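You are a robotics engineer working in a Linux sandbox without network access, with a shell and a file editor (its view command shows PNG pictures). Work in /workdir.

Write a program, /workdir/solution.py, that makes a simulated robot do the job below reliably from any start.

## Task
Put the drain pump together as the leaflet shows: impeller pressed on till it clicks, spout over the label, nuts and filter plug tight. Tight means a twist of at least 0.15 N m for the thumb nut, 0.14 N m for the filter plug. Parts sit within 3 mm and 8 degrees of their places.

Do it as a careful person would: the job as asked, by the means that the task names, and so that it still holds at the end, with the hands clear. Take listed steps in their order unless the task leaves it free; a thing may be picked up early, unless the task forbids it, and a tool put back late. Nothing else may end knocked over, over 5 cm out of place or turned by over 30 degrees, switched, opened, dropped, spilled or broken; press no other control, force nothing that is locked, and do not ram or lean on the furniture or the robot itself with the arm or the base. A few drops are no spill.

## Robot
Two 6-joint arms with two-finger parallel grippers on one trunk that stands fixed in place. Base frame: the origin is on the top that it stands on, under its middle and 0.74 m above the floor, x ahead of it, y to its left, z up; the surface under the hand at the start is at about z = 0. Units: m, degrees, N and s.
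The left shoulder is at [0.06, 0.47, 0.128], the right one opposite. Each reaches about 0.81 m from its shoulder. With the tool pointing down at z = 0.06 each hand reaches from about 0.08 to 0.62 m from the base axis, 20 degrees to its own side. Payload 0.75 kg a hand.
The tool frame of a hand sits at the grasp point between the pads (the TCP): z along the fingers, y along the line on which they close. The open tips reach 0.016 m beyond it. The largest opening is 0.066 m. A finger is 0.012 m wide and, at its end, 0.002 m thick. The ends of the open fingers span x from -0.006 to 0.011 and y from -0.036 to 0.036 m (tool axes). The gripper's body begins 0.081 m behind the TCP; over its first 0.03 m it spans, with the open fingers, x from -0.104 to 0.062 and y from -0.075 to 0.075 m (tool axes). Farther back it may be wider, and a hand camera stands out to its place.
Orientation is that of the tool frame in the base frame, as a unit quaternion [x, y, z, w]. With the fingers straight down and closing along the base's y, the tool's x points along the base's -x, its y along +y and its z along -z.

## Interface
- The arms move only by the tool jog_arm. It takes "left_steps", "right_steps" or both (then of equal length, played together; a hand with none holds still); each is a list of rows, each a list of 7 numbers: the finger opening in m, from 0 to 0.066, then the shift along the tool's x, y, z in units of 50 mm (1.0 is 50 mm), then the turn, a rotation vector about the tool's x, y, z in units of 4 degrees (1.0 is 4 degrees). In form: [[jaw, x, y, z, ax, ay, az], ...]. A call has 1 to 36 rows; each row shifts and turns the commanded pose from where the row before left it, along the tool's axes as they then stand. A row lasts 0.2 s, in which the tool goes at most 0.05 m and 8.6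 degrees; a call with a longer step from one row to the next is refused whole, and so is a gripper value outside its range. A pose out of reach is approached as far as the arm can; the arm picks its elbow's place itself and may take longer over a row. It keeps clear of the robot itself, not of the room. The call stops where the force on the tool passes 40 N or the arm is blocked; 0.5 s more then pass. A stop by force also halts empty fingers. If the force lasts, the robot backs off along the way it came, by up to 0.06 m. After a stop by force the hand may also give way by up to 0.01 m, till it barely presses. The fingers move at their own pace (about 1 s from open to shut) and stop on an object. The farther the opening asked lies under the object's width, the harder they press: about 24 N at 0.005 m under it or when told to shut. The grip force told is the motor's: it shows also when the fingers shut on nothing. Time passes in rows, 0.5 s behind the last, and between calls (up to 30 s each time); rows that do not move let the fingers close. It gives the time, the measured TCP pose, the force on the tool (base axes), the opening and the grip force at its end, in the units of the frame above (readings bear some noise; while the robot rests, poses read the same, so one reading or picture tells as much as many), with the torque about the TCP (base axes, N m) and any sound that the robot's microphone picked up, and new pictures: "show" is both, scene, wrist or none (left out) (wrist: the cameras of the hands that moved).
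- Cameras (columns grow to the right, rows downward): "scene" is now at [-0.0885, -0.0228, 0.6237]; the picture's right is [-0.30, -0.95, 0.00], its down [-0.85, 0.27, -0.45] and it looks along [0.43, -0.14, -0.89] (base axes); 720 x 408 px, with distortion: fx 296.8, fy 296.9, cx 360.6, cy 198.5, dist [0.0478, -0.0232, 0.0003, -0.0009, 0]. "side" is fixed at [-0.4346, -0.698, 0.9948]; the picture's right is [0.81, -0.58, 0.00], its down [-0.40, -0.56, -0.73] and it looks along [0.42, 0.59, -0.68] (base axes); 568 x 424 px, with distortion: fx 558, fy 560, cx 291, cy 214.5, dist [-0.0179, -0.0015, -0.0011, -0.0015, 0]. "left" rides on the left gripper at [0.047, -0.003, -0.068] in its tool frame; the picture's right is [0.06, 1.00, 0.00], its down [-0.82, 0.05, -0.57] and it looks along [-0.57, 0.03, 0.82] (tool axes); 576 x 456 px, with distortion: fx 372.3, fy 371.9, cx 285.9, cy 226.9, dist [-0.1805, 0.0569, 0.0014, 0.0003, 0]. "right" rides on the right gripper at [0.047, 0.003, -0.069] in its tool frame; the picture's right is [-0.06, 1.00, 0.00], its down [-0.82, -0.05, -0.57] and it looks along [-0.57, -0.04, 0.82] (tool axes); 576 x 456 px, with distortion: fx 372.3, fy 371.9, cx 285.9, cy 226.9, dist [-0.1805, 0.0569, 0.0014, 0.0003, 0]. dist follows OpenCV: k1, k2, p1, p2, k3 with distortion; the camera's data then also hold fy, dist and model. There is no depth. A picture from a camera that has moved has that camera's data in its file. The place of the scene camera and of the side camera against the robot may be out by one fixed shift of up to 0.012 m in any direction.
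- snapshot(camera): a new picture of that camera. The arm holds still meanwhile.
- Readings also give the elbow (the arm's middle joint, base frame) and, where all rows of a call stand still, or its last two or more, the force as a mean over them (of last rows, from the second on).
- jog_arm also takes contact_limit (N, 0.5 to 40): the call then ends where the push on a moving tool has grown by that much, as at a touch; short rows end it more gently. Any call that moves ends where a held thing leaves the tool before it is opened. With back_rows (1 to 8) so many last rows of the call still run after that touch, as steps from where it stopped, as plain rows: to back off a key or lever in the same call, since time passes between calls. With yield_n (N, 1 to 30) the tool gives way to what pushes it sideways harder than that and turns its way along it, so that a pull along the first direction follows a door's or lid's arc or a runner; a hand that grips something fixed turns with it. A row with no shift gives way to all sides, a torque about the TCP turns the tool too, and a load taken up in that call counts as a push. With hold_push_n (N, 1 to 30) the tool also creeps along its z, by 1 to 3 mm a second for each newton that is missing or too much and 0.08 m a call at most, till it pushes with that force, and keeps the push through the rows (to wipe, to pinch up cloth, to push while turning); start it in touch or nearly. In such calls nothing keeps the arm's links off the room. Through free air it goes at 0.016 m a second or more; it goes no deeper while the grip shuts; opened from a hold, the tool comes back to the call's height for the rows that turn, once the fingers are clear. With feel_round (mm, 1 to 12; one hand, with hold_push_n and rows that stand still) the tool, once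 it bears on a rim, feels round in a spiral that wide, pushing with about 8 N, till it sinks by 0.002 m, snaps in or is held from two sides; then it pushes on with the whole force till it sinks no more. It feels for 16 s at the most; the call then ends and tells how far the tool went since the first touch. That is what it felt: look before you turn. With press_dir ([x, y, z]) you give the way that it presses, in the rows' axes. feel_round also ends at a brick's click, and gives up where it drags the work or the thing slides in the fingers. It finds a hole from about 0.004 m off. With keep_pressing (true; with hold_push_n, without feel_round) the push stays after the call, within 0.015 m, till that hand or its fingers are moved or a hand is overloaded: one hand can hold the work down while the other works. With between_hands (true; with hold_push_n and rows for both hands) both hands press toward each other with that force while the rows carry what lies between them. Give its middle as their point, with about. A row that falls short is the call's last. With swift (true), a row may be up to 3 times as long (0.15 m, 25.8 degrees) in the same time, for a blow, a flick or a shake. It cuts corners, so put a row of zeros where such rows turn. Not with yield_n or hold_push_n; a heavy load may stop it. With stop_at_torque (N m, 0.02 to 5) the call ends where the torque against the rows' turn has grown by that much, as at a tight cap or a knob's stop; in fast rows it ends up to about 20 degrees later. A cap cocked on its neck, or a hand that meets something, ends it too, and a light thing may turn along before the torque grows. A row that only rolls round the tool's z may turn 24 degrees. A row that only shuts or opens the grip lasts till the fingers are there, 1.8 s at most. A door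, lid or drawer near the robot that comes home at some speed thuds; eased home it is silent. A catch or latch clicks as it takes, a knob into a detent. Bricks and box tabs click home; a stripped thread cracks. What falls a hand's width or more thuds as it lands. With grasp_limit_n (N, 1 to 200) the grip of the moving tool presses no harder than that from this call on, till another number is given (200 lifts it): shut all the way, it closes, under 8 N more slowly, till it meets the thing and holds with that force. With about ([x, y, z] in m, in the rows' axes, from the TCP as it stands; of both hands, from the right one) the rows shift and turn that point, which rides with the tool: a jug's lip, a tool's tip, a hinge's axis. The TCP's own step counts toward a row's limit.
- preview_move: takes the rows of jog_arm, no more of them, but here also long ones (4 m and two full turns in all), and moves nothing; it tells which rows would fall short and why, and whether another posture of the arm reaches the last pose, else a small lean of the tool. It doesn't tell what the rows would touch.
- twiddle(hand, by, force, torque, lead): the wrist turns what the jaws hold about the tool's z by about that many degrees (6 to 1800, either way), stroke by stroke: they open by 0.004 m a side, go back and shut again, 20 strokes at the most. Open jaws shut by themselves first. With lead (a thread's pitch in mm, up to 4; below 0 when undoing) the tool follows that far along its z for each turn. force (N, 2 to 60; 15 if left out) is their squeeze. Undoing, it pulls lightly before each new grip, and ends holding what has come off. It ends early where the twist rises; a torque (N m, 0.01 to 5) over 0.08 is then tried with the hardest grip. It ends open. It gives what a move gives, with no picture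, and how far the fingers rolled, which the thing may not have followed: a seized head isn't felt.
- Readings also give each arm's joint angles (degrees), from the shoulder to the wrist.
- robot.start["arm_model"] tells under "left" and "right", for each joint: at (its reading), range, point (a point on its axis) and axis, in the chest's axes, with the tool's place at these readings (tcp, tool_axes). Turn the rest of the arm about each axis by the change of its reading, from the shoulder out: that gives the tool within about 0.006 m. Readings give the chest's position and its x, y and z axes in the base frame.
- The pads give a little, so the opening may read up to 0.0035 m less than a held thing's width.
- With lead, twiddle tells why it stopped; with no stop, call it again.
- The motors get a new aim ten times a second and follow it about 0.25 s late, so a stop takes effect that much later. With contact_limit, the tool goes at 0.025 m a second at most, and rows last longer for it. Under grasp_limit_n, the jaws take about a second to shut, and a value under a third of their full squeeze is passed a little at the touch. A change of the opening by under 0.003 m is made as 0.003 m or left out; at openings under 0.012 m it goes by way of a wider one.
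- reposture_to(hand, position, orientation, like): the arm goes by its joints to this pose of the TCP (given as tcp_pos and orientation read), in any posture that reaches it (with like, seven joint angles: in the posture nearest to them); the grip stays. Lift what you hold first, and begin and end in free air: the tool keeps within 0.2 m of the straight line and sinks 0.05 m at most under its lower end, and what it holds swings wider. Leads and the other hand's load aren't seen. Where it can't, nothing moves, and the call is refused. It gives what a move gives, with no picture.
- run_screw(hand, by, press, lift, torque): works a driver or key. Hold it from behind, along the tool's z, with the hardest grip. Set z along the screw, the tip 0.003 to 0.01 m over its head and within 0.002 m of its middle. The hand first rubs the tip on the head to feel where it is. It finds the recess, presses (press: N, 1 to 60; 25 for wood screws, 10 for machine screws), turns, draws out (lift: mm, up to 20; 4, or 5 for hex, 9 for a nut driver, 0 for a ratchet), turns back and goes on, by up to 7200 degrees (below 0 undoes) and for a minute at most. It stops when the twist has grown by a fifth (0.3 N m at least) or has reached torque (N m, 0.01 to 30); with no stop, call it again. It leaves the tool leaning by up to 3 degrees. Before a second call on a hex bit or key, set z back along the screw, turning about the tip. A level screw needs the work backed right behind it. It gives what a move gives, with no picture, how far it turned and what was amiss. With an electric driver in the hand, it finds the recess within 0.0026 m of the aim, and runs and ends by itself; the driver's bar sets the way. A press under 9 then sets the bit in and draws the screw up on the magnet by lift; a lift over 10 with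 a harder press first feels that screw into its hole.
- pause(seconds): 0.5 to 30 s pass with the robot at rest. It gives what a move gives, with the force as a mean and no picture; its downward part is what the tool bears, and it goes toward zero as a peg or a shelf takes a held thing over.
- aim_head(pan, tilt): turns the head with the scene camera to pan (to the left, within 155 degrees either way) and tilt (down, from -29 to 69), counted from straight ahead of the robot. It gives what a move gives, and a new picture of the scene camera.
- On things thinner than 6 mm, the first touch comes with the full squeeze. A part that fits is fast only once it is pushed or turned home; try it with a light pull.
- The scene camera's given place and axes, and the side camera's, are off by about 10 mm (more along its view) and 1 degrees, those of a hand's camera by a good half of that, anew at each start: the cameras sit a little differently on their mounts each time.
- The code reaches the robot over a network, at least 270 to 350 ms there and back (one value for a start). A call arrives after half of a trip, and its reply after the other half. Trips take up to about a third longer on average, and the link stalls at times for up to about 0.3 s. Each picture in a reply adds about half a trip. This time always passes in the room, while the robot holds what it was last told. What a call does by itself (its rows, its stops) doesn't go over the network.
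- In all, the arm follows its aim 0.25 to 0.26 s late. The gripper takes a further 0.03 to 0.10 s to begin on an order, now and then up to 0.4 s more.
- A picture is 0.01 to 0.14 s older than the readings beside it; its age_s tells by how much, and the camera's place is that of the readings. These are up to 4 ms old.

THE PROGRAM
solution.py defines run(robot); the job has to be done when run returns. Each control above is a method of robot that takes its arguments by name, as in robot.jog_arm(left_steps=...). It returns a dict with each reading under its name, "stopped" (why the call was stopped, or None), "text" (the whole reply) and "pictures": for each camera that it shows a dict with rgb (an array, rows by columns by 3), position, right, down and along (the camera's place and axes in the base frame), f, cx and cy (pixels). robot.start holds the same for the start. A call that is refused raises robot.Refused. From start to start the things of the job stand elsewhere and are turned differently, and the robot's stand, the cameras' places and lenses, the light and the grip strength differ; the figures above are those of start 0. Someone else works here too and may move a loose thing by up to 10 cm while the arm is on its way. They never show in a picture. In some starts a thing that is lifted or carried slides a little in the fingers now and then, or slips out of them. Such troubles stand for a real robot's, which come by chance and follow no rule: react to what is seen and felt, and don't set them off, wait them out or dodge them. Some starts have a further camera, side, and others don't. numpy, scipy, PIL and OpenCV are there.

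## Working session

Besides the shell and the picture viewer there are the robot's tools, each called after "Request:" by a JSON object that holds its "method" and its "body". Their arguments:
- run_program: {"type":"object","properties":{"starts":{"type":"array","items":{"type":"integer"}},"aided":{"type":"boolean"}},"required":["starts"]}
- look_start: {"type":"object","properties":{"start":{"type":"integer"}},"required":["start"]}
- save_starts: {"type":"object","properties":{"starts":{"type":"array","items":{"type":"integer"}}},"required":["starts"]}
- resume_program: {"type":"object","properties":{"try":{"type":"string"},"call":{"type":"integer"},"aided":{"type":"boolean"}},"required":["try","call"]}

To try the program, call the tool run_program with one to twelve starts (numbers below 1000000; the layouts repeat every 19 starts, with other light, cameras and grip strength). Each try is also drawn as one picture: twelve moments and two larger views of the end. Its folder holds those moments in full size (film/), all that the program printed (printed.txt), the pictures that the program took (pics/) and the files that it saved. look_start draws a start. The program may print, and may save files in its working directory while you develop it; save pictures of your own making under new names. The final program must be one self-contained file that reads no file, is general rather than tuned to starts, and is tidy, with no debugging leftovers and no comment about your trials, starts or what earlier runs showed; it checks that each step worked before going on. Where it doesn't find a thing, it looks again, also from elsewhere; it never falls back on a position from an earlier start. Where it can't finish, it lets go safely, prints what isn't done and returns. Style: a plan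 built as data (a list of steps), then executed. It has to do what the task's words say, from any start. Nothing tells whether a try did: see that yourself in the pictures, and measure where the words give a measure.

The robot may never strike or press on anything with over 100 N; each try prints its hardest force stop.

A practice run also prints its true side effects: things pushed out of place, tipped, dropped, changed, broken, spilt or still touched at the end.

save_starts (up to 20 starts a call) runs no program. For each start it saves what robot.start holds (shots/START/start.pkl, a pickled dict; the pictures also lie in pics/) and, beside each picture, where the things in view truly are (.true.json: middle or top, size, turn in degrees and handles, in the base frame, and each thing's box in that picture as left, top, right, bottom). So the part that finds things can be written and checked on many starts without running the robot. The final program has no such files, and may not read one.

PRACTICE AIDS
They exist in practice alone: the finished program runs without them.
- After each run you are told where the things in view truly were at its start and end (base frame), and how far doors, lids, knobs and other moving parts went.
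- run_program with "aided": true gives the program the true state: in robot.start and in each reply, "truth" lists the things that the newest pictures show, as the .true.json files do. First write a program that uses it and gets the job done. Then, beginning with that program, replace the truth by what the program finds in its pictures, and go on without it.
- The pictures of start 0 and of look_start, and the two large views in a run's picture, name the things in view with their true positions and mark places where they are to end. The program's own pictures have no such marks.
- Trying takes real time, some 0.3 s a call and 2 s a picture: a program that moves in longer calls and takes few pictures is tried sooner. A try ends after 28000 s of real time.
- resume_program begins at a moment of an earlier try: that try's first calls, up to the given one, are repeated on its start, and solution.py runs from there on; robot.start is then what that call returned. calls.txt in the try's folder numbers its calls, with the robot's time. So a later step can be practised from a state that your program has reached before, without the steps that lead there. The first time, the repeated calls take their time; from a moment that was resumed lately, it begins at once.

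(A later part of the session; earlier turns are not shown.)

```bash
cd /workdir && cat src/20_vision.py
```

```text
# ---------------------------------------------------------------- shapes

# A cue tells how a surface differs from what lies beside it, as weights on log(red, green, blue).
CUES = {
    "any": (0, 0, 0),
    "dark": (-0.33, -0.33, -0.33),
    "light": (0.33, 0.33, 0.33),
    "red": (0.7, -0.7, 0),
    "blue": (-0.6, 0, 0.6),
    "pale blue": (-1.2, 0, 1.2),
    "yellow": (0.3, 0.5, -0.8),
    "teal": (-1.0, 1.0, 0),
    "grey": (-0.8, 0, 0.8),
    "orange": (1.2, -1.2, 0),
    "white": (0.9, 0, -0.2),
}


def spokes(radius):
    angles = np.linspace(0, 2 * np.pi, int(16 + 1.6 * radius), endpoint=False)
    return np.c_[np.cos(angles), np.sin(angles), 0 * angles]


class Tube:
    """An upright cylinder, with a bore if `bore` is given."""

    def __init__(self, radius, low, high, cue, at=(0, 0), bore=0.0, weight=1.0):
        self.radius, self.low, self.high, self.bore = radius, low, high, bore
        self.cue, self.at, self.weight = cue, np.array([*at, 0.0]), weight

    def holds(self, points, margin):
        r = np.hypot(points[..., 0] - self.at[0], points[..., 1] - self.at[1])
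        z = points[..., 2]
        inside = (r < self.radius + margin) & (z > self.low - margin) & (z < self.high + margin)
        return inside & (r > self.bore - margin) if self.bore else inside

    def edges(self, eye):
        """Yields points, tangents, outward directions and the cue of each visible run of edge."""
        for radius, outward in ((self.radius, 1), (self.bore, -1))[:2 if self.bore else 1]:
            radial = spokes(radius)
            for z, cap in ((self.high, 1), (self.low, -1)):
                points = self.at + radius * radial + z * UP
                wall_seen = outward * ((eye - points) * radial).sum(1) > 0
                cap_seen = cap * (eye[2] - z) > 0
                tangents = np.cross(UP, radial)
                normals = outward * radial + cap * UP
                if outward < 0 and radius < 15 and cap_seen:
                    yield points, tangents, radial, "dark"
                    continue
                outline = wall_seen != cap_seen
                yield points[outline], tangents[outline], normals[outline], self.cue
                crease = wall_seen & cap_seen
                yield points[crease], tangents[crease], normals[crease], "any"
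        toward = (eye - self.at) * (1, 1, 0)
        cos = self.radius / max(np.linalg.norm(toward), 1e-6)
        count = int((self.high - self.low) / 3)
        if cos < 1 and count > 1:
            heights = np.linspace(self.low, self.high, count + 2)[1:-1, None] * UP
            for side in (1, -1):
                normal = rotation(UP * side * np.arccos(cos)) @ unit(toward)
                yield (self.at + self.radius * normal + heights, np.tile(UP, (count, 1)),
                       np.tile(normal, (count, 1)), self.cue)


class Block:
    """A box between two corners."""

    def __init__(self, low, high, cue, pitch=4.0, weight=1.0):
        self.low, self.high = np.array(low, float), np.array(high, float)
        self.cue, self.pitch, self.weight = cue, pitch, weight

    def holds(self, points, margin):
        return ((points > self.low - margin) & (points < self.high + margin)).all(-1)

    def edges(self, eye):
        axes, ends = np.eye(3), {-1: self.low, 1: self.high}
        for along, a, b in ((0, 1, 2), (1, 2, 0), (2, 0, 1)):
            count = int((self.high[along] - self.low[along]) / self.pitch)
            for side_a, side_b in ((1, 1), (1, -1), (-1, 1), (-1, -1)):
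                seen = (int(side_a * (eye[a] - ends[side_a][a]) > 0)
                        + int(side_b * (eye[b] - ends[side_b][b]) > 0))
                if not seen or count < 2:
                    continue
                points = np.empty((count, 3))
                points[:, along] = np.linspace(self.low[along], self.high[along], count + 2)[1:-1]
                points[:, a], points[:, b] = ends[side_a][a], ends[side_b][b]
                yield (points, np.tile(axes[along], (count, 1)),
                       np.tile(side_a * axes[a] + side_b * axes[b], (count, 1)),
                       self.cue if seen == 1 else "any")


class Spot:
    """A round patch or opening in a level face."""

    def __init__(self, radius, height, at=(0, 0), cue="dark", weight=1.0):
        self.radius, self.centre, self.cue, self.weight = radius, np.array([*at, height]), cue, weight

    def holds(self, points, margin):
        return np.zeros(points.shape[:-1], bool)

    def edges(self, eye):
        if eye[2] > self.centre[2]:
            radial = spokes(self.radius)
            yield self.centre + self.radius * radial, np.cross(UP, radial), radial, self.cue


class Placed:
    """A solid at another pose."""

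    def __init__(self, solid, pose):
        self.solid, self.pose, self.cue, self.weight = solid, pose, solid.cue, solid.weight

    def holds(self, points, margin):
        return self.solid.holds(carry(inverse(self.pose), points), margin)

    def edges(self, eye):
        turn = self.pose[:3, :3].T
        for points, tangents, normals, cue in self.solid.edges(carry(inverse(self.pose), eye)):
            yield carry(self.pose, points), tangents @ turn, normals @ turn, cue


class Outline:
    """Edge samples of a thing, in its own frame."""

    def __init__(self, points, tangents, normals, cues, weights):
        self.points, self.tangents, self.normals = points, tangents, normals
        self.cues, self.weights = cues, weights

    def part(self, keep):
        return Outline(self.points[keep], self.tangents[keep], self.normals[keep],
                       self.cues[keep], self.weights[keep])


RAY_STEPS = np.r_[np.arange(0.8, 12, 1.0), np.arange(12, 110, 2.5)]


def crosses(solids, starts, directions, margin):
    points = starts[:, None] + RAY_STEPS[None, :, None] * directions[:, None]
    hit = np.zeros(len(starts), bool)
    for solid in solids:
        hit |= solid.holds(points, margin).any(1)
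    return hit


def outline_of(solids, eye, screens=()):
    """The edges that `eye` sees; `screens` are other things, as (solids, pose in this frame)."""
    runs = []
    for solid in solids:
        alike = [other for other in solids if other.cue == solid.cue and other is not solid]
        for points, tangents, normals, cue in solid.edges(eye) if solid.weight else ():
            cues = np.tile(np.array(CUES[cue], float), (len(points), 1))
            if cue == solid.cue and alike:
                beside = points + 0.7 * normals
                cues[crosses(alike, beside, unit(beside - eye), 0.3)] = 0
            runs.append((points, tangents, normals, cues, np.full(len(points), solid.weight)))
    edges = Outline(*(np.concatenate(column) for column in zip(*runs)))
    toward = unit(eye - edges.points)
    hidden = crosses(solids, edges.points, toward, -0.25)
    for others, pose in screens:
        back = inverse(pose)
        hidden |= crosses(others, carry(back, edges.points), toward @ back[:3, :3].T, 0.8)
    return edges.part(~hidden)


# ---------------------------------------------------------------- pictures

class Picture:
    def __init__(self, data):
        rgb = data["rgb"].astype(np.float32)
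        self.height, self.width = rgb.shape[:2]
        self.root = cv2.GaussianBlur(16 * np.sqrt(rgb + 4), (0, 0), 0.6)
        self.log = cv2.GaussianBlur(np.log(rgb + 12), (0, 0), 0.8)
        self.hidden = np.zeros((self.height, self.width), np.float32)
        self.focal = np.array([data["f"], data.get("fy", data["f"])])
        self.centre = np.array([data["cx"], data["cy"]])
        self.distortion = np.array(data.get("dist", np.zeros(5)), float)
        axes = np.array([data["right"], data["down"], data["along"]]).T
        self.camera = frame(1000 * np.array(data["position"]), Rotation.from_matrix(axes).as_matrix())

    def pixels(self, points):
        """Where points of the camera's frame show."""
        depth = np.maximum(points[..., 2], 1.0)
        x, y = points[..., 0] / depth, points[..., 1] / depth
        r2 = np.minimum(x * x + y * y, 2.0)
        k1, k2, p1, p2, k3 = self.distortion
        gain = 1 + r2 * (k1 + r2 * (k2 + r2 * k3))
        return np.stack([x * gain + 2 * p1 * x * y + p2 * (r2 + 2 * x * x),
                         y * gain + p1 * (r2 + 2 * y * y) + 2 * p2 * x * y], -1) * self.focal + self.centre

    @staticmethod
    def sample(image, pixels):
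        pixels = np.clip(pixels, -9, 9999).astype(np.float32)
        return cv2.remap(image, pixels[..., 0], pixels[..., 1], cv2.INTER_LINEAR,
                         borderMode=cv2.BORDER_REPLICATE)

    def shows(self, pixels):
        inside = ((pixels > 3) & (pixels < (self.width - 4, self.height - 4))).all(-1)
        return inside & (self.sample(self.hidden, pixels.reshape(-1, *pixels.shape[-2:])) < 0.5).reshape(inside.shape)

    def place(self, edges, poses):
        """Pixels and outward pixel normals of the edges, for a stack of poses in the camera's frame."""
        turn = poses[:, :3, :3].transpose(0, 2, 1)
        points = edges.points @ turn + poses[:, None, :3, 3]
        tangents, normals = edges.tangents @ turn, edges.normals @ turn
        plane = np.cross(points, tangents)
        outward = np.sign((plane * normals).sum(-1, keepdims=True))
        return self.pixels(points), unit(plane[..., :2]) * outward

    @staticmethod
    def contrast(drop, cues):
        """How well a drop in log colour across an edge suits its cue, from -0.5 to 1."""
        signed = np.clip((drop * cues).sum(-1) / 0.3, -0.5, 1)
        plain = np.minimum(np.abs(drop).max(-1) / 0.3, 1) * 0.7
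        return np.where(cues.any(-1), signed, plain)

    def scores(self, edges, poses, gap):
        pixels, normals = self.place(edges, poses)
        drop = self.sample(self.log, pixels - gap * normals) - self.sample(self.log, pixels + gap * normals)
        value = np.where(self.shows(pixels), self.contrast(drop, edges.cues), 0.15)
        return value @ edges.weights / edges.weights.sum()

    def nearest_edges(self, edges, pose, reach):
        """For each sample the best edge across it: pixels, normals, offsets, strengths and what shows."""
        pixels, normals = (a[0] for a in self.place(edges, pose[None]))
        offsets = np.arange(-reach - 2, reach + 2.1, 0.5)
        line = pixels[:, None] + offsets[None, :, None] * normals[:, None]
        aside = (normals[:, ::-1] * (1.2, -1.2))[:, None]
        root, log = (sum(self.sample(image, line + k * aside) for k in (-1, 0, 1)) / 3
                     for image in (self.root, self.log))
        slope = np.linalg.norm(root[:, 2:] - root[:, :-2], axis=2)
        before, here, after = slope[:, 1:-3], slope[:, 2:-2], slope[:, 3:-1]
        offsets = offsets[3:-3]
        strength = self.contrast(log[:, :-6] - log[:, 6:], edges.cues[:, None])
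        strength = np.where((here >= after) & (here > before) & (here > 3), strength, 0)
        merit = strength * np.minimum(here, 40) ** 0.4 * np.exp(-(offsets / reach) ** 2)
        best = np.arange(len(pixels)), merit.argmax(1)
        a, b, c = before[best], here[best], after[best]
        fine = 0.25 * np.clip((a - c) / np.minimum(a - 2 * b + c, -1e-6), -1, 1)
        shows = self.shows(pixels)
        return pixels, normals, offsets[best[1]] + fine, np.maximum(strength[best], 0) * shows, shows


class Match:
    """A thing's pose in the camera's frame, what the edges tell of it, and how well they fit."""

    def __init__(self, pose, information, quality, seen, score):
        self.pose, self.information = pose, information
        self.quality, self.seen, self.score = quality, seen, score


def refine(picture, edges, pose, prior, covariance, reaches=(5, 3, 2, 2)):
    """Pulls a pose onto the picture's edges."""
    stiffness = np.linalg.inv(covariance)
    for reach in reaches:
        pixels, normals, offsets, strength, shows = picture.nearest_edges(edges, pose, reach)
        goals = pixels + offsets[:, None] * normals

        def misfit(six):
            return ((picture.pixels(carry(pose @ step(six), edges.points)) - goals) * normals).sum(1)

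        errors, slopes = jacobian(misfit, np.zeros(6), np.array([0.01] * 3 + [1e-4] * 3))
        away, six = unstep(inverse(prior) @ pose), np.zeros(6)
        for _ in range(4):
            left = errors + slopes @ six
            weights = edges.weights * np.minimum(2 * strength, 1) / (1 + (left / (0.3 * reach)) ** 2)
            information = slopes.T @ (slopes * weights[:, None])
            six = -np.linalg.solve(information + stiffness, slopes.T @ (weights * errors) + stiffness @ away)
        pose = pose @ step(six)
    met = edges.weights * np.minimum(2 * strength, 1) * np.exp(-(errors + slopes @ six) ** 2)
    importance = np.where(edges.cues.any(1), 1.0, 0.5)
    visible, whole = (edges.weights * importance) @ shows, edges.weights @ importance
    quality = met @ importance / max(visible, 1e-6)
    away = unstep(inverse(prior) @ pose)
    score = (met @ importance + 0.2 * (whole - visible)) / whole - 0.002 * away @ stiffness @ away
    return Match(pose, information, quality, visible / whole, score)


def varied(pose, sixes):
    steps = np.tile(np.eye(4), (len(sixes), 1, 1))
    steps[:, :3, :3] = Rotation.from_rotvec(sixes[:, 3:]).as_matrix()
    steps[:, :3, 3] = sixes[:, :3]
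    return pose @ steps


def locate(picture, outline, prior, covariance, gap=4.0):
    """Finds a thing near its prior pose; `outline` gives its edges for a pose in the camera's frame."""
    random = np.random.default_rng(1)
    edges = outline(prior)
    if len(edges.points) < 12:
        return Match(prior, np.zeros((6, 6)), 0.0, 0.0, 0.0)
    few = edges.part(random.permutation(len(edges.points))[:110])
    root = np.linalg.cholesky(covariance)
    trial = picture.place(few, varied(prior, np.r_[np.zeros((1, 6)), root.T]))[0]
    sway = np.sqrt(np.minimum(np.square(trial[1:] - trial[0]).sum(-1), 1e5).mean(1))
    starts = [prior]
    if sway.max() > 1.0:
        count = int(np.clip(25 * np.square(sway).sum() / gap ** 2, 300, 9000))
        draws = random.normal(size=(count, 6)) * 1.2
        merits = picture.scores(few, varied(prior, draws @ root.T), gap) - 0.002 * np.square(draws).sum(1)
        draws = draws[np.argsort(-merits)[:24]]
        for width in (gap, 0.7 * gap, 0.5 * gap):
            stride = np.minimum(0.7, 0.7 * width / (sway + 1e-6))
            brood = draws[:, None] + random.normal(size=(len(draws), 50, 6)) * stride
            brood[:, 0] = draws
            merits = picture.scores(few, varied(prior, brood.reshape(-1, 6) @ root.T), max(width, 1.5))
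            merits = merits.reshape(len(draws), -1) - 0.002 * np.square(brood).sum(2)
            draws = brood[np.arange(len(draws)), merits.argmax(1)]
            draws = draws[np.argsort(-merits.max(1))[:len(draws) * 3 // 5]]
        starts = varied(prior, draws @ root.T)
    reaches = (gap + 1, max(0.75 * gap, 2), 2)
    best = max((refine(picture, edges, start, prior, covariance, reaches) for start in starts),
               key=lambda match: match.score)
    edges = outline(best.pose)
    if len(edges.points) < 12:
        return Match(prior, np.zeros((6, 6)), 0.0, 0.0, 0.0)
    return refine(picture, edges, best.pose, prior, covariance, (3, 2, 2))


def seen_as(solids, screens=()):
    """The outline function of a thing; `screens` are (solids, pose in the camera's frame)."""
    def outline(pose):
        back = inverse(pose)
        return outline_of(solids, back[:3, 3], [(others, back @ place) for others, place in screens])
    return outline



def sweep(picture, camera, shape, centre, reach, height, gap, count=4):
    """Tries a shape upright all over a level area; gives its best poses there, best first."""
    back, found = inverse(camera), []
    cell = max(2 * shape.radius, 40)
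    ticks = np.arange(-np.ceil(reach / cell), np.ceil(reach / cell) + 1) * cell
    for x, y in ((x, y) for x in ticks for y in ticks if np.hypot(x, y) < reach + cell / 2):
        middle = np.array([centre[0] + x, centre[1] + y, 0.0])
        seen = carry(back, middle)
        aside = np.abs(picture.pixels(seen) - picture.centre) - picture.focal * cell / max(seen[2], 1)
        if seen[2] < 60 or (aside > picture.centre).any():
            continue
        pitch = 1.3 * gap * np.linalg.norm(seen) / picture.focal[0]
        steps = np.arange(-cell / 2, cell / 2, pitch)
        spots = np.array([middle + (a, b, 0) for a in steps for b in steps])
        spots[:, 2] = height(spots)
        for yaw in np.arange(0, shape.period or 1e-6, min(1.4 * pitch / shape.radius, 20 * DEG)):
            poses = np.tile(upright((0, 0, 0), yaw), (len(spots), 1, 1))
            poses[:, :3, 3] = spots
            edges = outline_of(shape.solids, carry(inverse(upright(spots.mean(0), yaw)), camera[:3, 3]))
            telling = np.flatnonzero(edges.cues.any(1))
            scores = picture.scores(edges.part(telling[::len(telling) // 80 + 1]), back @ poses, gap)
            found += [(scores[k], poses[k]) for k in np.argsort(-scores)[:2]]
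    best = []
    for _, pose in sorted(found, key=lambda entry: -entry[0]):
        if len(best) < count and all(np.linalg.norm((pose - other)[:3, 3]) > 0.7 * shape.radius for other in best):
            best.append(pose)
    return best
```

```bash
cd /workdir && cat src/30_things.py src/40_filter.py dev/hooks.py build.py ov.py
```

```text
# ---------------------------------------------------------------- the things, in mm

@dataclass(eq=False)
class Shape:
    solids: list
    height: float
    radius: float
    period: float = 0.0            # of its symmetry about z; 0 if it is round
    rests: tuple = (0.0,)          # heights over its board at which it may lie


# The motor's frame: x from the label to the coil, y along the studs, z up from the table.
FLANGE = 55.0
SPIGOT_TOP = 59.6
STUD_SPAN = 47.0
STUD_TOP = 87.0
COIL = Block((30, -25.8, 7), (50, 25.8, 37), "orange", pitch=2.5, weight=0.5)
MOTOR = Shape([
    Block((-37.1, -60.2, 49.3), (37.1, 60.2, FLANGE), "dark"),
    Tube(26.08, FLANGE, SPIGOT_TOP, "any", bore=22.35, weight=0.7),
    Spot(10.77, FLANGE),
    Tube(3.0, FLANGE, STUD_TOP - 1, "any", at=(0, STUD_SPAN), weight=0.2),
    Tube(3.0, FLANGE, STUD_TOP - 1, "any", at=(0, -STUD_SPAN), weight=0.2),
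    Block((-55, -74.9, 0.3), (55, 74.9, 4.3), "grey", pitch=5, weight=0.5),
    Block((-32, -33.4, 4), (30, 33.4, 49.3), "any", weight=0),
    COIL,
], STUD_TOP, 70, 360 * DEG)

BOARD_TOP = 11.0
BOARD_HALF = 98.9
BOARD = Shape([Block((-BOARD_HALF, -BOARD_HALF, 3), (BOARD_HALF, BOARD_HALF, BOARD_TOP), "pale blue", pitch=5)],
              BOARD_TOP, 140, 90 * DEG)

ROTOR = Shape([Tube(9.85, 0, 26, "dark"), Tube(4.0, 26, 58.5, "any", weight=0.5), Spot(2.9, 60, cue="any")], 60, 10)
PLATE = Shape([Tube(21.5, 0, 4, "light"), Tube(10.45, 4, 13, "yellow"), Spot(4.4, 13)], 13, 21.5)
SEAL = Shape([Tube(9.35, 0, 9, "blue"), Spot(4.25, 9, weight=0.5)], 9, 9.5)
IMPELLER = Shape([Tube(8.5, 0, 13.5, "yellow")]
                 + [Placed(Block((8.5, -1.29, 2), (19, 1.29, 11.3), "yellow", pitch=2.2), upright((0, 0, 0), k * 90 * DEG))
                    for k in range(4)], 14, 19, 90 * DEG)
GASKET = Shape([Tube(34.5, 0, 6, "red", bore=27.1)], 6, 34.5, rests=(8.0, 0.0))

EAR_TOP = 6.6
NECK_TOP = 66.0
SPOUT = frame((0, 0, 23.7), rotation((0, -90 * DEG, 0)))
HOUSING = Shape([
    Tube(34.7, 2, 5.4, "white", weight=0.5),
    Tube(28.7, 5.4, 43.65, "white"),
    Tube(20.1, 43.65, NECK_TOP, "white"),
    Spot(15.43, NECK_TOP, weight=2),
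    Block((-11.1, 31, 2), (11.1, 62, EAR_TOP), "white"),
    Block((-11.1, -62, 2), (11.1, -31, EAR_TOP), "white"),
    Spot(3.5, EAR_TOP, (0, STUD_SPAN), weight=2),
    Spot(3.5, EAR_TOP, (0, -STUD_SPAN), weight=2),
    Placed(Tube(10.65, 28, 56.5, "white"), SPOUT),
    Placed(Spot(7.6, 56.5, weight=2), SPOUT),
], NECK_TOP, 63, 360 * DEG)
NUT = Shape([Tube(12.0, 4.9, 14.85, "yellow"), Spot(2.9, 14.85, weight=2), Tube(7, 0, 4.9, "any", weight=0)], 15, 12.5)
PLUG = Shape([Tube(21.5, 26.5, 41.2, "teal"), Tube(14.5, 0, 26.5, "any", weight=0)], 42, 22, rests=(4.0, 0.0))

TIP = 15.7       # how far the fingertips reach beyond the TCP
PAD = 3.8        # the middle of the fingertips along the tool's x
WIDEST = 66.0


def finger_outline(opening):
    """The edges of both fingers in the tool's frame."""
    runs = []
    for side in (1, -1):
        for start, end, outward, count in (
                ((-1.15, 0, TIP), (-16.85, 4.4, -30), (-1, -1, 0), 22),
                ((-1.15, 0, TIP), (8.8, 0, TIP), (0, -1, 0.3), 7),
                ((8.8, 1.6, TIP), (17.86, 21.9, -30), (1, 0.3, 0), 22)):
            points = (np.linspace(start, end, count + 2)[1:-1] + (0, opening / 2, 0)) * (1, side, 1)
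            runs.append((points, np.tile(unit(points[-1] - points[0]), (count, 1)),
                         np.tile(np.multiply(outward, (1, side, 1)), (count, 1)),
                         np.tile(CUES["dark"], (count, 1)), np.ones(count)))
    return Outline(*(np.concatenate(column) for column in zip(*runs)))


def finger_shadows(opening):
    """Each finger's silhouette from the hand's camera, as a polygon in the tool's frame."""
    corners = np.array([(-30, 8, -66), (-16.85, 4.4, -30), (-1.15, 0, TIP), (8.8, 0, TIP), (8.8, 1.6, TIP),
                        (13.3, 11.8, -7), (17.9, 21.9, -30), (27, 28, -38), (24, 45, -45), (0, 70, -60)])
    dense = np.concatenate([np.linspace(a, b, 5) for a, b in zip(corners, corners[1:])])
    return [(dense + (0, opening / 2, 0)) * (1, side, 1) for side in (1, -1)]


# ---------------------------------------------------------------- what is known

class Belief:
    """A Kalman filter over named groups of numbers."""

    def __init__(self):
        self.mean, self.covariance, self.slices = np.zeros(0), np.zeros((0, 0)), {}

    def __getitem__(self, name):
        return self.mean[self.slices[name]]

    def start(self, name, mean, deviations):
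        """Sets a group anew, apart from all others."""
        if name not in self.slices:
            self.slices[name] = slice(len(self.mean), len(self.mean) + len(mean))
            self.mean, self.covariance = np.pad(self.mean, (0, len(mean))), np.pad(self.covariance, (0, len(mean)))
        self.fade(name, 0.0, deviations)
        self.mean[self.slices[name]] = mean

    def fade(self, name, keep, deviations):
        """Lets a group drift toward zero, where it scatters by `deviations`."""
        group = self.slices[name]
        self.mean[group] *= keep
        self.covariance[group] *= keep
        self.covariance[:, group] *= keep
        self.loosen(name, np.sqrt(1 - keep ** 2) * np.asarray(deviations))

    def loosen(self, name, deviations):
        group = self.slices[name]
        self.covariance[group, group] += np.diag(np.square(deviations))

    def expect(self, pose_now, names, radius):
        """What a camera should see of a thing of this radius: the pose that `pose_now()` makes of the
        named groups, its covariance with what blurred edges add, and its slopes."""
        pose, slopes = pose_now(), np.zeros((6, len(self.mean)))
        back = inverse(pose)
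        for index in np.concatenate([np.arange(len(self.mean))[self.slices[name]] for name in names]):
            self.mean[index] += 1e-5
            change = back @ pose_now()
            self.mean[index] -= 1e-5
            slopes[:, index] = change[(0, 1, 2, 2, 0, 1), (3, 3, 3, 1, 2, 0)] / 1e-5
        blur = 0.0008 * np.linalg.norm(pose[:3, 3])
        noise = spread(blur, blur, blur, blur / radius / DEG, blur / radius / DEG)
        noise[:3, :3] += np.outer(back[:3, 3], back[:3, 3]) * (blur / radius) ** 2
        return pose, slopes @ self.covariance @ slopes.T + noise, slopes

    def learn(self, expectation, match):
        """Takes in a match that was found with this expectation as its prior."""
        pose, covariance, slopes = expectation
        gain = self.covariance @ slopes.T @ np.linalg.inv(covariance)
        after = np.linalg.inv(np.linalg.inv(covariance) + match.information)
        self.mean += gain @ unstep(inverse(pose) @ match.pose)
        self.covariance -= gain @ (covariance - after) @ gain.T

import pickle,time,traceback,os
np.set_printoptions(precision=2,suppress=True,linewidth=220)
DEV={'calls':[],'shots':0,'out':'.'}
def note(*a):
    print(f"[{len(DEV['calls'])}]",*[f'{x:.2f}' if isinstance(x,(float,np.floating)) else x for x in a])
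def trace(*a):
    with open(DEV['out']+'/trace.txt','a') as f: print(f"[{len(DEV['calls'])}]",*a,file=f)
class Saver(pickle.Pickler):
    def persistent_id(s,o):
        if isinstance(o,Recorder): return 'robot'
        return s.names.get(id(o))
def checkpoint(job,index):
    with open(f"{DEV['out']}/state_{index}.pkl",'wb') as f:
        p=Saver(f);p.names={id(v):k for k,v in globals().items() if isinstance(v,type) and v.__module__==Saver.__module__ or isinstance(v,Shape)}
        p.dump((job,DEV.get('base',0)+len(DEV['calls'])))
    note('=== step',index,'call',DEV.get('base',0)+len(DEV['calls']),'t',job.link.reply['t'])
def restore(path,robot):
    class U(pickle.Unpickler):
        def persistent_load(s,k): return robot if k=='robot' else globals()[k]
    job,DEV['base']=U(open(path,'rb')).load();print('restored',job.link.reply['t'],robot.start['t']);return job
def overlay(pic,items,scale=1.5,rot=True,text=None):
    im=np.clip((pic.root/16)**2-4,0,255).astype(np.uint8)[:,:,::-1]
    im=cv2.resize(im,None,fx=scale,fy=scale,interpolation=cv2.INTER_CUBIC)
    for edges,pose in items:
        if not len(edges.points): continue
        px,n,off,st,sh=pic.nearest_edges(edges,pose,2)
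        for q,o,s,h,w in zip(px,off,st,sh,edges.weights):
            if h and w: cv2.circle(im,tuple(np.round(((q+.5)*scale-.5)*16).astype(int)),int(11*scale),(0,255,0) if s>.25 and abs(o)<1 else (255,0,255),-1,cv2.LINE_AA,4)
    if rot: im=im[::-1,::-1].copy()
    if text: cv2.putText(im,text,(4,16),0,.5,(255,255,0),1,cv2.LINE_AA)
    return im
def tile(ims,cols,out='/workdir/pics/m.png'):
    h=max(i.shape[0] for i in ims);w=max(i.shape[1] for i in ims)
    W=np.zeros((h*((len(ims)+cols-1)//cols),w*cols,3),np.uint8)
    for k,i in enumerate(ims): W[k//cols*h:k//cols*h+i.shape[0],k%cols*w:k%cols*w+i.shape[1]]=i
    cv2.imwrite(out,W)
def show(pic,edges,pose,text):
    if not hasattr(pic,'items'): pic.items=[];pic.text=f"{len(DEV['calls'])}";pic.n=len(DEV['calls'])
    pic.items.append((edges,pose));pic.text+=' '+text
    cv2.imwrite(f"{DEV['out']}/ov_{pic.n:04d}.jpg",overlay(pic,pic.items,1.25,pic.width<600,pic.text),[1,90])
class Recorder:
    def __init__(s,robot): s.r=robot;s.start=robot.start;s.Refused=robot.Refused
    def __getattr__(s,name):
        if name.startswith('__'): raise AttributeError(name)
        def call(**k):
            try: reply=getattr(s.r,name)(**k)
            except s.Refused as e:
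                DEV['calls'].append((name,k,str(e)));raise
            DEV['calls'].append((name,k,reply));return reply
        return call
def pack(reply):
    if isinstance(reply,str) or not reply.get('pictures'): return reply
    return {**reply,'pictures':{c:{**p,'rgb':cv2.imencode('.png',p['rgb'])[1]} for c,p in reply['pictures'].items()}}
def unpack(reply):
    if isinstance(reply,str) or not reply.get('pictures'): return reply
    return {**reply,'pictures':{c:{**p,'rgb':cv2.imdecode(p['rgb'],1)} for c,p in reply['pictures'].items()}}
def recorded(fn):
    def run(robot):
        try: fn(Recorder(robot))
        except Exception: print(traceback.format_exc())
        pickle.dump((pack(robot.start),[(n,k,pack(r)) for n,k,r in DEV['calls']]),open('rec.pkl','wb'))
    return run
def truth(job,name):
    T=job.link.reply.get('truth',[]);M=[t for t in T if t['name']=='pump motor']
    o=np.array(M[0]['centre'])*[1,1,0] if M else 0
    return ' | '.join(f"TRUE {'rel' if M else 'abs'} {(1000*(np.array(t['centre'])-o))[:2].round()} z {(1000*np.array(t['foot_top_z'])).round()} yaw {t['yaw']} tilt {t['tilt']}" for t in T if name.split()[-1] in t['name'] and 'board' not in t['name'])
"""build.py [dev [extra.py ...]] -> solution.py"""
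import glob,sys,re
dev=len(sys.argv)>1
text=''.join(open(f).read() for f in sorted(glob.glob('/workdir/src/*.py')))
if dev:
    text+='\n'+open('/workdir/dev/hooks.py').read()+''.join(open(f).read() for f in sys.argv[2:])+'\nrun=recorded(run)\n'
else:
    text=''.join(l for l in text.splitlines(True) if not l.rstrip().endswith('# dev'))
compile(text,'solution.py','exec')
open('/workdir/solution.py','w').write(text);print(len(text.splitlines()),'lines')
import sys,cv2,numpy as np,glob
# ov.py run cols n1 n2 ... (crop to the middle unless cols is negative)
d=glob.glob(f'/workdir/runs/{int(sys.argv[1]):03d}_*')[0] if sys.argv[1].isdigit() else sys.argv[1];cols=int(sys.argv[2]);ims=[]
for n in sys.argv[3:]:
    im=cv2.imread(f'{d}/ov_{int(n):04d}.jpg')
    if cols>0: top=im[:22,:440].copy();im=im[130:570,140:580].copy();im[:22]=top
    ims.append(im)
cols=abs(cols);h=max(i.shape[0] for i in ims);w=max(i.shape[1] for i in ims)
W=np.zeros((h*((len(ims)+cols-1)//cols),w*cols,3),np.uint8)
for k,i in enumerate(ims): W[k//cols*h:k//cols*h+i.shape[0],k%cols*w:k%cols*w+i.shape[1]]=i
cv2.imwrite('/workdir/pics/m.png',W)
```

```bash
cd /workdir && grep -n "" runs/010_start7/printed.txt | sed -n 30,90p | cut -c1-220; echo; tail -40 runs/010_start7/trace.txt | cut -c1-220
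```

```text
30:[41] hover load [ 0.64 -0.05 63.72] tilt [ 0.03 -0.34] F [0.6, -2.9, 1.2] 0.00 w 6.70 None TRUE rel [1. 0.] z [ 62. 123.] yaw -96.0 tilt 1
31:[46] approach 5 [ 0.23  0.79 -0.04]
32:[48] see motor q 0.72 seen 0.44 d [-0.29  0.36 -0.09  0.1  -0.01 -0.04] 
33:[48] held rotor q 0.35 seen 0.69 slip [-0.31 -0.03 -0.09  0.1  -1.24 -0.01] MISSED
34:[48] hover load [ 0.35  0.85 58.07] tilt [ 0.13 -0.31] F [-0.7, 4.0, -1.2] -0.01 w 6.70 None TRUE rel [1. 1.] z [ 57. 117.] yaw -96.0 tilt 1
35:[51] approach 3 [-0.28  0.17  0.04]
36:[52] enter load [ 0.61  0.43 50.88] tilt [-0.22  0.03] F [0.3, -4.1, 0.8] 0.06 w 6.70 None TRUE rel [1. 1.] z [ 50. 110.] yaw -96.0 tilt 1
37:[53] press 0.0 load [ 0.24  0.73 42.8 ] tilt [-0.28  0.34] F [2.3, -4.1, 0.9] -0.01 w 6.70 None TRUE rel [0. 1.] z [ 42. 102.] yaw -96.0 tilt 1
38:[54] press 0.0 load [ 0.85 -1.43 39.72] tilt [-0.43  0.99] F [0.7, -1.0, 1.1] -0.02 w 6.70 None TRUE rel [1. 0.] z [38. 98.] yaw -96.0 tilt 1
39:[55] press 0.0 load [ 0.54 -1.59 38.26] tilt [-0.19  1.18] F [0.1, 1.1, 1.1] 0.03 w 6.70 None TRUE rel [ 1. -1.] z [37. 97.] yaw -96.0 tilt 1
40:[56] press 0.0 load [ 1.06 -0.71 34.85] tilt [-0.33  1.05] F [-0.8, 2.0, 1.1] 0.03 w 6.70 None TRUE rel [1. 0.] z [34. 94.] yaw -96.0 tilt 1
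41:[59] see motor q 0.69 seen 0.42 d [-0.37 -0.14  0.37  0.01  0.05  0.03] 
42:[59] held rotor q 0.27 seen 0.70 slip [-0.31 -0.03 -0.09  0.1  -1.25 -0.01] MISSED
43:[59] pressed load [ 1.18  0.19 34.87] tilt [-0.23  0.93] F [-0.3, 1.9, -1.6] 0.00 w 6.70 None TRUE rel [1. 1.] z [34. 94.] yaw -96.0 tilt 1
44:[64] see motor q 0.76 seen 0.67 d [ 0.02  0.16 -0.39 -0.01  0.14 -0.01] 
45:[64] see rotor q 0.63 seen 1.00 d [ 0.06 -0.69 -1.56  0.11 -0.11 -0.  ] 
46:[64] placed [-0.02 -0.64 24.83] TRUE rel [ 0. -1.] z [26. 86.] yaw -95.0 tilt 0
47:[64] === step 3 call 64 t 118.60
48:[67] see left board q 0.91 seen 0.88 d [ 0.42  0.26  0.7   0.12 -0.1   0.15] 
49:[67] search plate ['0.81@[134. 260.]', '0.15@[234. 250.]', '0.15@[304. 244.]', '0.15@[257. 238.]']
50:[67] see plate q 0.81 seen 1.00 d [-0.08 -0.14  0.89 -0.05  0.08  0.01] 
51:[70] see left board q 0.83 seen 0.35 d [-0.69  0.66 -0.59  0.03  0.14 -0.19] 
52:[70] see plate q 0.81 seen 1.00 d [-0.74 -0.53  0.39  0.02 -0.02 -0.06] 
53:[73] see left board q 0.74 seen 0.33 d [-0.18 -0.11 -0.27 -0.02  0.06 -0.04] 
54:[73] see plate q 0.77 seen 1.00 d [-0.59 -0.11  0.28  0.04 -0.11 -0.08] 
55:[74] approach 1 [0.56 0.66 0.54]
56:[76] see left board q 0.75 seen 0.32 d [-0.19 -0.13 -0.29  0.01  0.05 -0.03] 
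57:[76] see plate q 0.76 seen 1.00 d [-0.19 -0.05  0.06  0.03 -0.12 -0.03] 
58:[81] approach 5 [-0.54 -0.59  0.38]
59:[82] grip 20.90 30.20 [ 3.3   0.48 22.07]
60:[85] held plate q 0.67 seen 0.74 slip [-0.   -0.1   0.11 -0.49  0.04 -0.1 ] 
61:[89] approach 3 [ 1.71 -0.81 -1.13]
62:[91] see motor q 0.76 seen 0.45 d [ 0.16  0.38 -0.    0.06 -0.07 -0.05] 
63:[91] held plate q 0.75 seen 0.73 slip [-0.08 -0.1   0.23 -0.33 -0.24 -0.1 ] 
64:[91] hover load [ 1.4  -1.62 97.04] tilt [-0.05 -0.37] F [1.2, -4.2, 0.5] 0.01 w 20.90 None TRUE rel [ 2. -1.] z [ 96. 110.] yaw -95.0 tilt 0
65:[95] approach 4 [0.83 0.33 0.32]
66:[97] see motor q 0.75 seen 0.43 d [-0.09 -0.42 -0.07  0.   -0.03  0.01] 
67:[97] held plate q 0.75 seen 0.73 slip [-0.1  -0.09  0.3  -0.27 -0.37 -0.13] 
68:[97] hover load [ 0.81  0.2  89.37] tilt [-0.15 -0.54] F [2.3, -7.0, -0.1] -0.02 w 20.90 None TRUE rel [1. 0.] z [ 89. 102.] yaw -96.0 tilt 1
69:[99] approach 2 [ 0.41 -0.17  0.06]
70:[100] enter load [ 0.04 -0.63 82.84] tilt [0.02 0.24] F [3.1, -6.5, 0.6] 0.00 w 20.90 None TRUE rel [ 1. -1.] z [82. 95.] yaw -96.0 tilt 0
71:[101] press 0 load [-1.28 -0.12 73.06] tilt [-0.08  0.52] F [2.0, -6.6, 0.8] 0.00 w 20.90 None TRUE rel [-1.  0.] z [72. 86.] yaw -96.0 tilt 0
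72:[102] press 0 load [ 0.17 -0.42 68.5 ] tilt [-0.18  0.96] F [0.9, -4.7, 0.7] 0.01 w 20.90 None TRUE rel [1. 0.] z [68. 81.] yaw -95.0 tilt 1
73:[103] press 0 load [ 0.54 -2.21 67.23] tilt [-0.35  1.46] F [-0.1, 0.9, -1.8] 0.02 w 20.90 None TRUE rel [ 1. -2.] z [66. 80.] yaw -95.0 tilt 1
74:[104] press 0 load [ 0.84 -2.95 68.52] tilt [-0.38  1.6 ] F [-0.6, 3.4, -1.8] -0.03 w 20.90 None TRUE rel [ 2. -3.] z [67. 81.] yaw -95.0 tilt 1
75:[105] press 4 load [ 0.36 -2.5  75.79] tilt [-0.22  1.04] F [-0.8, 4.6, -2.1] -0.05 w 20.90 None TRUE rel [ 1. -2.] z [75. 89.] yaw -96.0 tilt 1
76:[108] see motor q 0.69 seen 0.42 d [-0.16  0.2   0.21 -0.04 -0.    0.02] 
77:[108] held plate q 0.74 seen 0.73 slip [-0.11 -0.08  0.31 -0.18 -0.42 -0.14] 
78:[108] pressed load [ 0.73 -3.24 75.76] tilt [-0.33  1.07] F [1.3, -5.5, -0.6] 0.02 w 20.90 None TRUE rel [ 1. -3.] z [75. 89.] yaw -96.0 tilt 1
79:[113] see motor q 0.73 seen 0.60 d [ 0.01  0.09 -0.03  0.    0.05  0.01] 
80:[113] see plate q 0.77 seen 1.00 d [-0.07  0.45  0.73 -0.07 -0.07 -0.01] 
81:[113] placed [-0.06  0.41 56.7 ] TRUE rel [0. 1.] z [56. 69.] yaw -96.0 tilt 0
82:[113] === step 4 call 113 t 203.00
83:[116] see left board q 0.92 seen 0.87 d [ 0.55  0.04  0.39  0.07 -0.06  0.23] 
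84:[116] search seal ['0.86@[133. 200.]', '0.22@[267. 285.]', '0.25@[227. 262.]', '0.25@[239. 228.]']
85:[116] see seal q 0.86 seen 1.00 d [ 0.11  0.   -1.18 -0.2   0.53  0.  ] 
86:[119] see left board q 0.86 seen 0.36 d [-0.2   0.05 -0.05  0.03  0.04 -0.02] 
87:[119] see seal q 0.81 seen 1.00 d [-0.25  0.15  0.32 -0.03 -0.23  0.01] 
88:[122] see left board q 0.68 seen 0.24 d [-0.31 -0.32 -0.21  0.02  0.07 -0.06] 
89:[122] see seal q 0.00 seen 1.00 d [ 0.  0.  0. -0.  0.  0.] MISSED
90:[122] search seal ['0.24@[250. 238.]', '0.20@[147. 118.]', '0.14@[195. 225.]', '0.19@[192. 238.]']

[50] follow left err [ 0.72 -0.59 -2.62] dq [ 0.01  0.12  0.3  -0.18 -0.62  0.09] ways [ 1.  1.  1. -1. -1.  1.] F [1.4, -5.4, 0.3] 
[51] follow left err [-0.29  0.22  0.08] dq [ 0.09  0.11 -0.19 -0.16  0.29  0.08] ways [ 1.  1.  1.  1. -1.  1.] F [1.8, -4.7, -0.4] 
[52] follow left err [0.56 0.53 0.88] dq [ 0.   -0.17  0.11 -0.21 -0.04  0.1 ] ways [-1.  1.  1.  1. -1. -1.] F [0.3, -4.1, 0.8] 
[53] follow left err [0.07 1.12 3.94] dq [ 0.01 -0.69  0.38 -0.14 -0.1   0.13] ways [ 0.  1.  1.  1. -1. -1.] F [2.3, -4.1, 0.9] 
[54] follow left err [ 0.41 -0.44  8.92] dq [ 0.01 -1.09  0.08 -0.1  -0.07  0.15] ways [-1.  1.  1.  1. -1. -1.] F [0.7, -1.0, 1.1] 
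[55] follow left err [ 0.46 -0.36 10.5 ] dq [-0.11 -1.26  0.06  0.18  0.02 -0.03] ways [ 0.  1.  1.  1. -1. -1.] F [0.1, 1.1, 1.1] 
[56] follow left err [0.82 0.24 8.56] dq [-0.09 -1.24  0.39 -0.03 -0.29 -0.2 ] ways [ 1.  1.  1. -1. -1.  0.] F [-0.8, 2.0, 1.1] 
[57] follow left err [0.1  0.53 0.03] dq [-0.07  0.01 -0.02  0.1   0.17  0.01] ways [0. 0. 0. 0. 0. 0.] F [-1.1, 1.2, -1.7] 
[61] follow left err [  0.74   0.52 -11.55] dq [-0.1   1.42 -0.09 -0.01  0.13 -0.15] ways [ 0. -1. -1. -1.  1.  1.] F [0.3, 0.6, -2.6] 
[65] follow left err [ 1.41  0.92 -0.86] dq [-0.18  0.34 -0.15 -0.22  0.43 -0.3 ] ways [-1. -1.  1.  1.  1. -1.] F [0.9, -3.6, 0.1] 
[68] follow left err [ 0.25 -0.4   7.2 ] dq [-0.   -1.88  0.02 -0.02  0.16  0.06] ways [ 1.  1.  1. -1. -1.  1.] F [0.2, 0.3, 2.1] 
[71] follow left err [ 0.02 -1.46  5.16] dq [ 0.05 -1.24 -0.09  0.1   0.24  0.21] ways [ 1.  1.  1.  1. -1. -1.] F [1.2, -0.1, 2.8] 
[74] follow left err [0.62 0.65 0.47] dq [-0.25 -0.54  0.39  0.05 -0.42 -0.55] ways [ 1.  1.  1. -1. -1.  1.] F [0.6, 0.0, 2.3] 
[77] follow left err [ 0.78  1.1  -1.37] dq [-0.24  0.4  -0.04 -0.06  0.1   0.13] ways [ 1.  1.  1. -1. -1.  1.] F [0.4, 1.0, 2.4] 
[78] follow left err [-0.36 -2.2   0.72] dq [ 0.17  0.03 -0.23  0.15 -0.13  0.36] ways [ 1.  1.  1.  1. -1.  1.] F [-0.1, -0.8, 2.9] 
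[79] follow left err [ 0.73 -0.9   1.22] dq [-0.12 -0.22 -0.09  0.05 -0.03 -0.27] ways [ 1.  1.  1. -1. -1.  1.] F [0.0, 0.0, 2.5] 
[80] follow left err [-0.99 -0.3   1.11] dq [ 0.2  -0.2  -0.08  0.08  0.28 -0.14] ways [ 1.  1.  1. -1. -1.  1.] F [0.6, 0.5, 2.5] 
[81] follow left err [-0.5  -0.6   0.41] dq [ 0.28  0.   -0.1  -0.15  0.1   0.13] ways [ 1.  1.  1. -1. -1.  1.] F [0.8, -0.6, 2.3] 
[83] follow left err [ 0.71 -0.73 -0.33] dq [-0.34  0.03  0.06  0.31 -0.39 -0.48] ways [ 0. -1. -1.  0.  1.  0.] F [-0.3, -0.6, -4.2] 
[86] follow left err [ 0.38 -0.04 -4.46] dq [-0.09  0.66 -0.22  0.14  0.19 -0.31] ways [ 1.  1.  1. -1. -1.  1.] F [0.5, -0.9, 1.3] 
[87] follow left err [ 0.49  0.25 -4.2 ] dq [-0.07  0.55 -0.09  0.01  0.09  0.06] ways [ 1.  1.  1. -1. -1.  1.] F [0.6, -1.4, 1.4] 
[88] follow left err [ 0.42  0.56 -7.2 ] dq [-0.09  0.57  0.46  0.05 -0.46 -0.05] ways [ 1.  1.  1.  0. -1.  1.] F [0.8, -4.5, 1.5] 
[89] follow left err [ 1.69 -0.75 -1.1 ] dq [-0.2   0.56 -0.71  0.1   0.48 -0.12] ways [ 1.  1.  1. -1. -1.  1.] F [0.8, -4.6, 1.4] 
[92] follow left err [-1.57 -0.97 -0.85] dq [ 0.23  0.32 -0.37 -0.05  0.28  0.28] ways [ 1.  1.  1.  1. -1.  1.] F [1.9, -5.2, 0.6] 
[93] follow left err [-0.77  1.74 -6.25] dq [ 0.02  0.31  0.72  0.01 -0.39  0.04] ways [ 1.  1.  1.  1. -1.  1.] F [2.9, -5.6, 0.6] 
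[94] follow left err [-1.95 -1.15 -1.85] dq [ 0.24  0.29 -0.12  0.05 -0.03  0.35] ways [ 1.  1.  1.  0. -1.  1.] F [2.8, -6.2, 0.3] 
[95] follow left err [0.88 0.37 0.35] dq [-0.03  0.32 -0.6  -0.19  0.74  0.07] ways [ 1.  1.  1. -1. -1.  1.] F [2.5, -7.3, 0.4] 
[98] follow left err [ 0.21  0.71 -3.33] dq [-0.09  0.05  0.56  0.1  -0.53  0.04] ways [ 1.  1.  1.  1. -1.  1.] F [2.8, -7.2, -0.2] 
[99] follow left err [ 0.41 -0.19  0.07] dq [-0.11  0.08 -0.14  0.19  0.09  0.02] ways [ 1.  1.  1. -1. -1.  1.] F [1.2, -6.9, 0.5] 
[100] follow left err [-0.08  0.11  1.78] dq [-0.03 -0.26  0.08  0.1  -0.05 -0.01] ways [ 1.  1.  1. -1. -1.  0.] F [3.1, -6.5, 0.6] 
[101] follow left err [-1.42  0.7   2.19] dq [ 0.11 -0.7   0.73  0.08 -0.56  0.12] ways [ 1.  1.  1. -1. -1.  0.] F [2.0, -6.6, 0.8] 
[102] follow left err [0.26 0.68 7.37] dq [-0.09 -1.17  0.51  0.1  -0.31  0.04] ways [-1.  1.  1. -1. -1. -1.] F [0.9, -4.7, 0.7] 
[103] follow left err [ 0.41 -1.07 10.78] dq [-0.05 -1.4   0.23  0.09 -0.36  0.  ] ways [ 1.  1.  0. -1. -1. -1.] F [-0.1, 0.9, -1.8] 
[104] follow left err [ 0.58 -1.68 13.3 ] dq [-0.04 -1.49 -0.12  0.09 -0.04  0.02] ways [ 1.  1. -1. -1.  1. -1.] F [-0.6, 3.4, -1.8] 
[105] follow left err [ 0.36 -1.31  9.2 ] dq [-0.03 -0.89 -0.32  0.09  0.15  0.08] ways [ 1.  1. -1. -1.  1.  0.] F [-0.8, 4.6, -2.1] 
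[106] follow left err [ 0.22 -0.32  0.09] dq [-0.01 -0.01 -0.01 -0.   -0.11 -0.  ] ways [0. 0. 0. 0. 0. 0.] F [1.6, -5.6, 0.7] 
[110] follow left err [ 0.52 -0.85 -7.45] dq [-0.03  0.93 -0.1  -0.01 -0.19  0.03] ways [ 0. -1. -1.  0.  1.  0.] F [0.2, 1.2, -1.8] 
[114] follow left err [ 0.12  1.97 -3.88] dq [-0.11 -0.17  0.91 -0.09 -0.65 -0.07] ways [-1. -1.  1.  1.  1. -1.] F [0.8, -3.0, 0.0] 
[117] follow left err [ 1.38 -3.18 14.81] dq [-0.1  -2.94 -0.1   0.02 -0.27 -0.27] ways [ 1.  1.  1. -1. -1.  1.] F [0.2, -0.1, 2.2] 
[120] follow left err [ 1.04 -4.62 10.98] dq [ 0.01 -1.99 -0.31  0.07 -0.02 -0.21] ways [ 1.  1.  1.  1. -1.  1.] F [1.2, 0.7, 2.6] 
```

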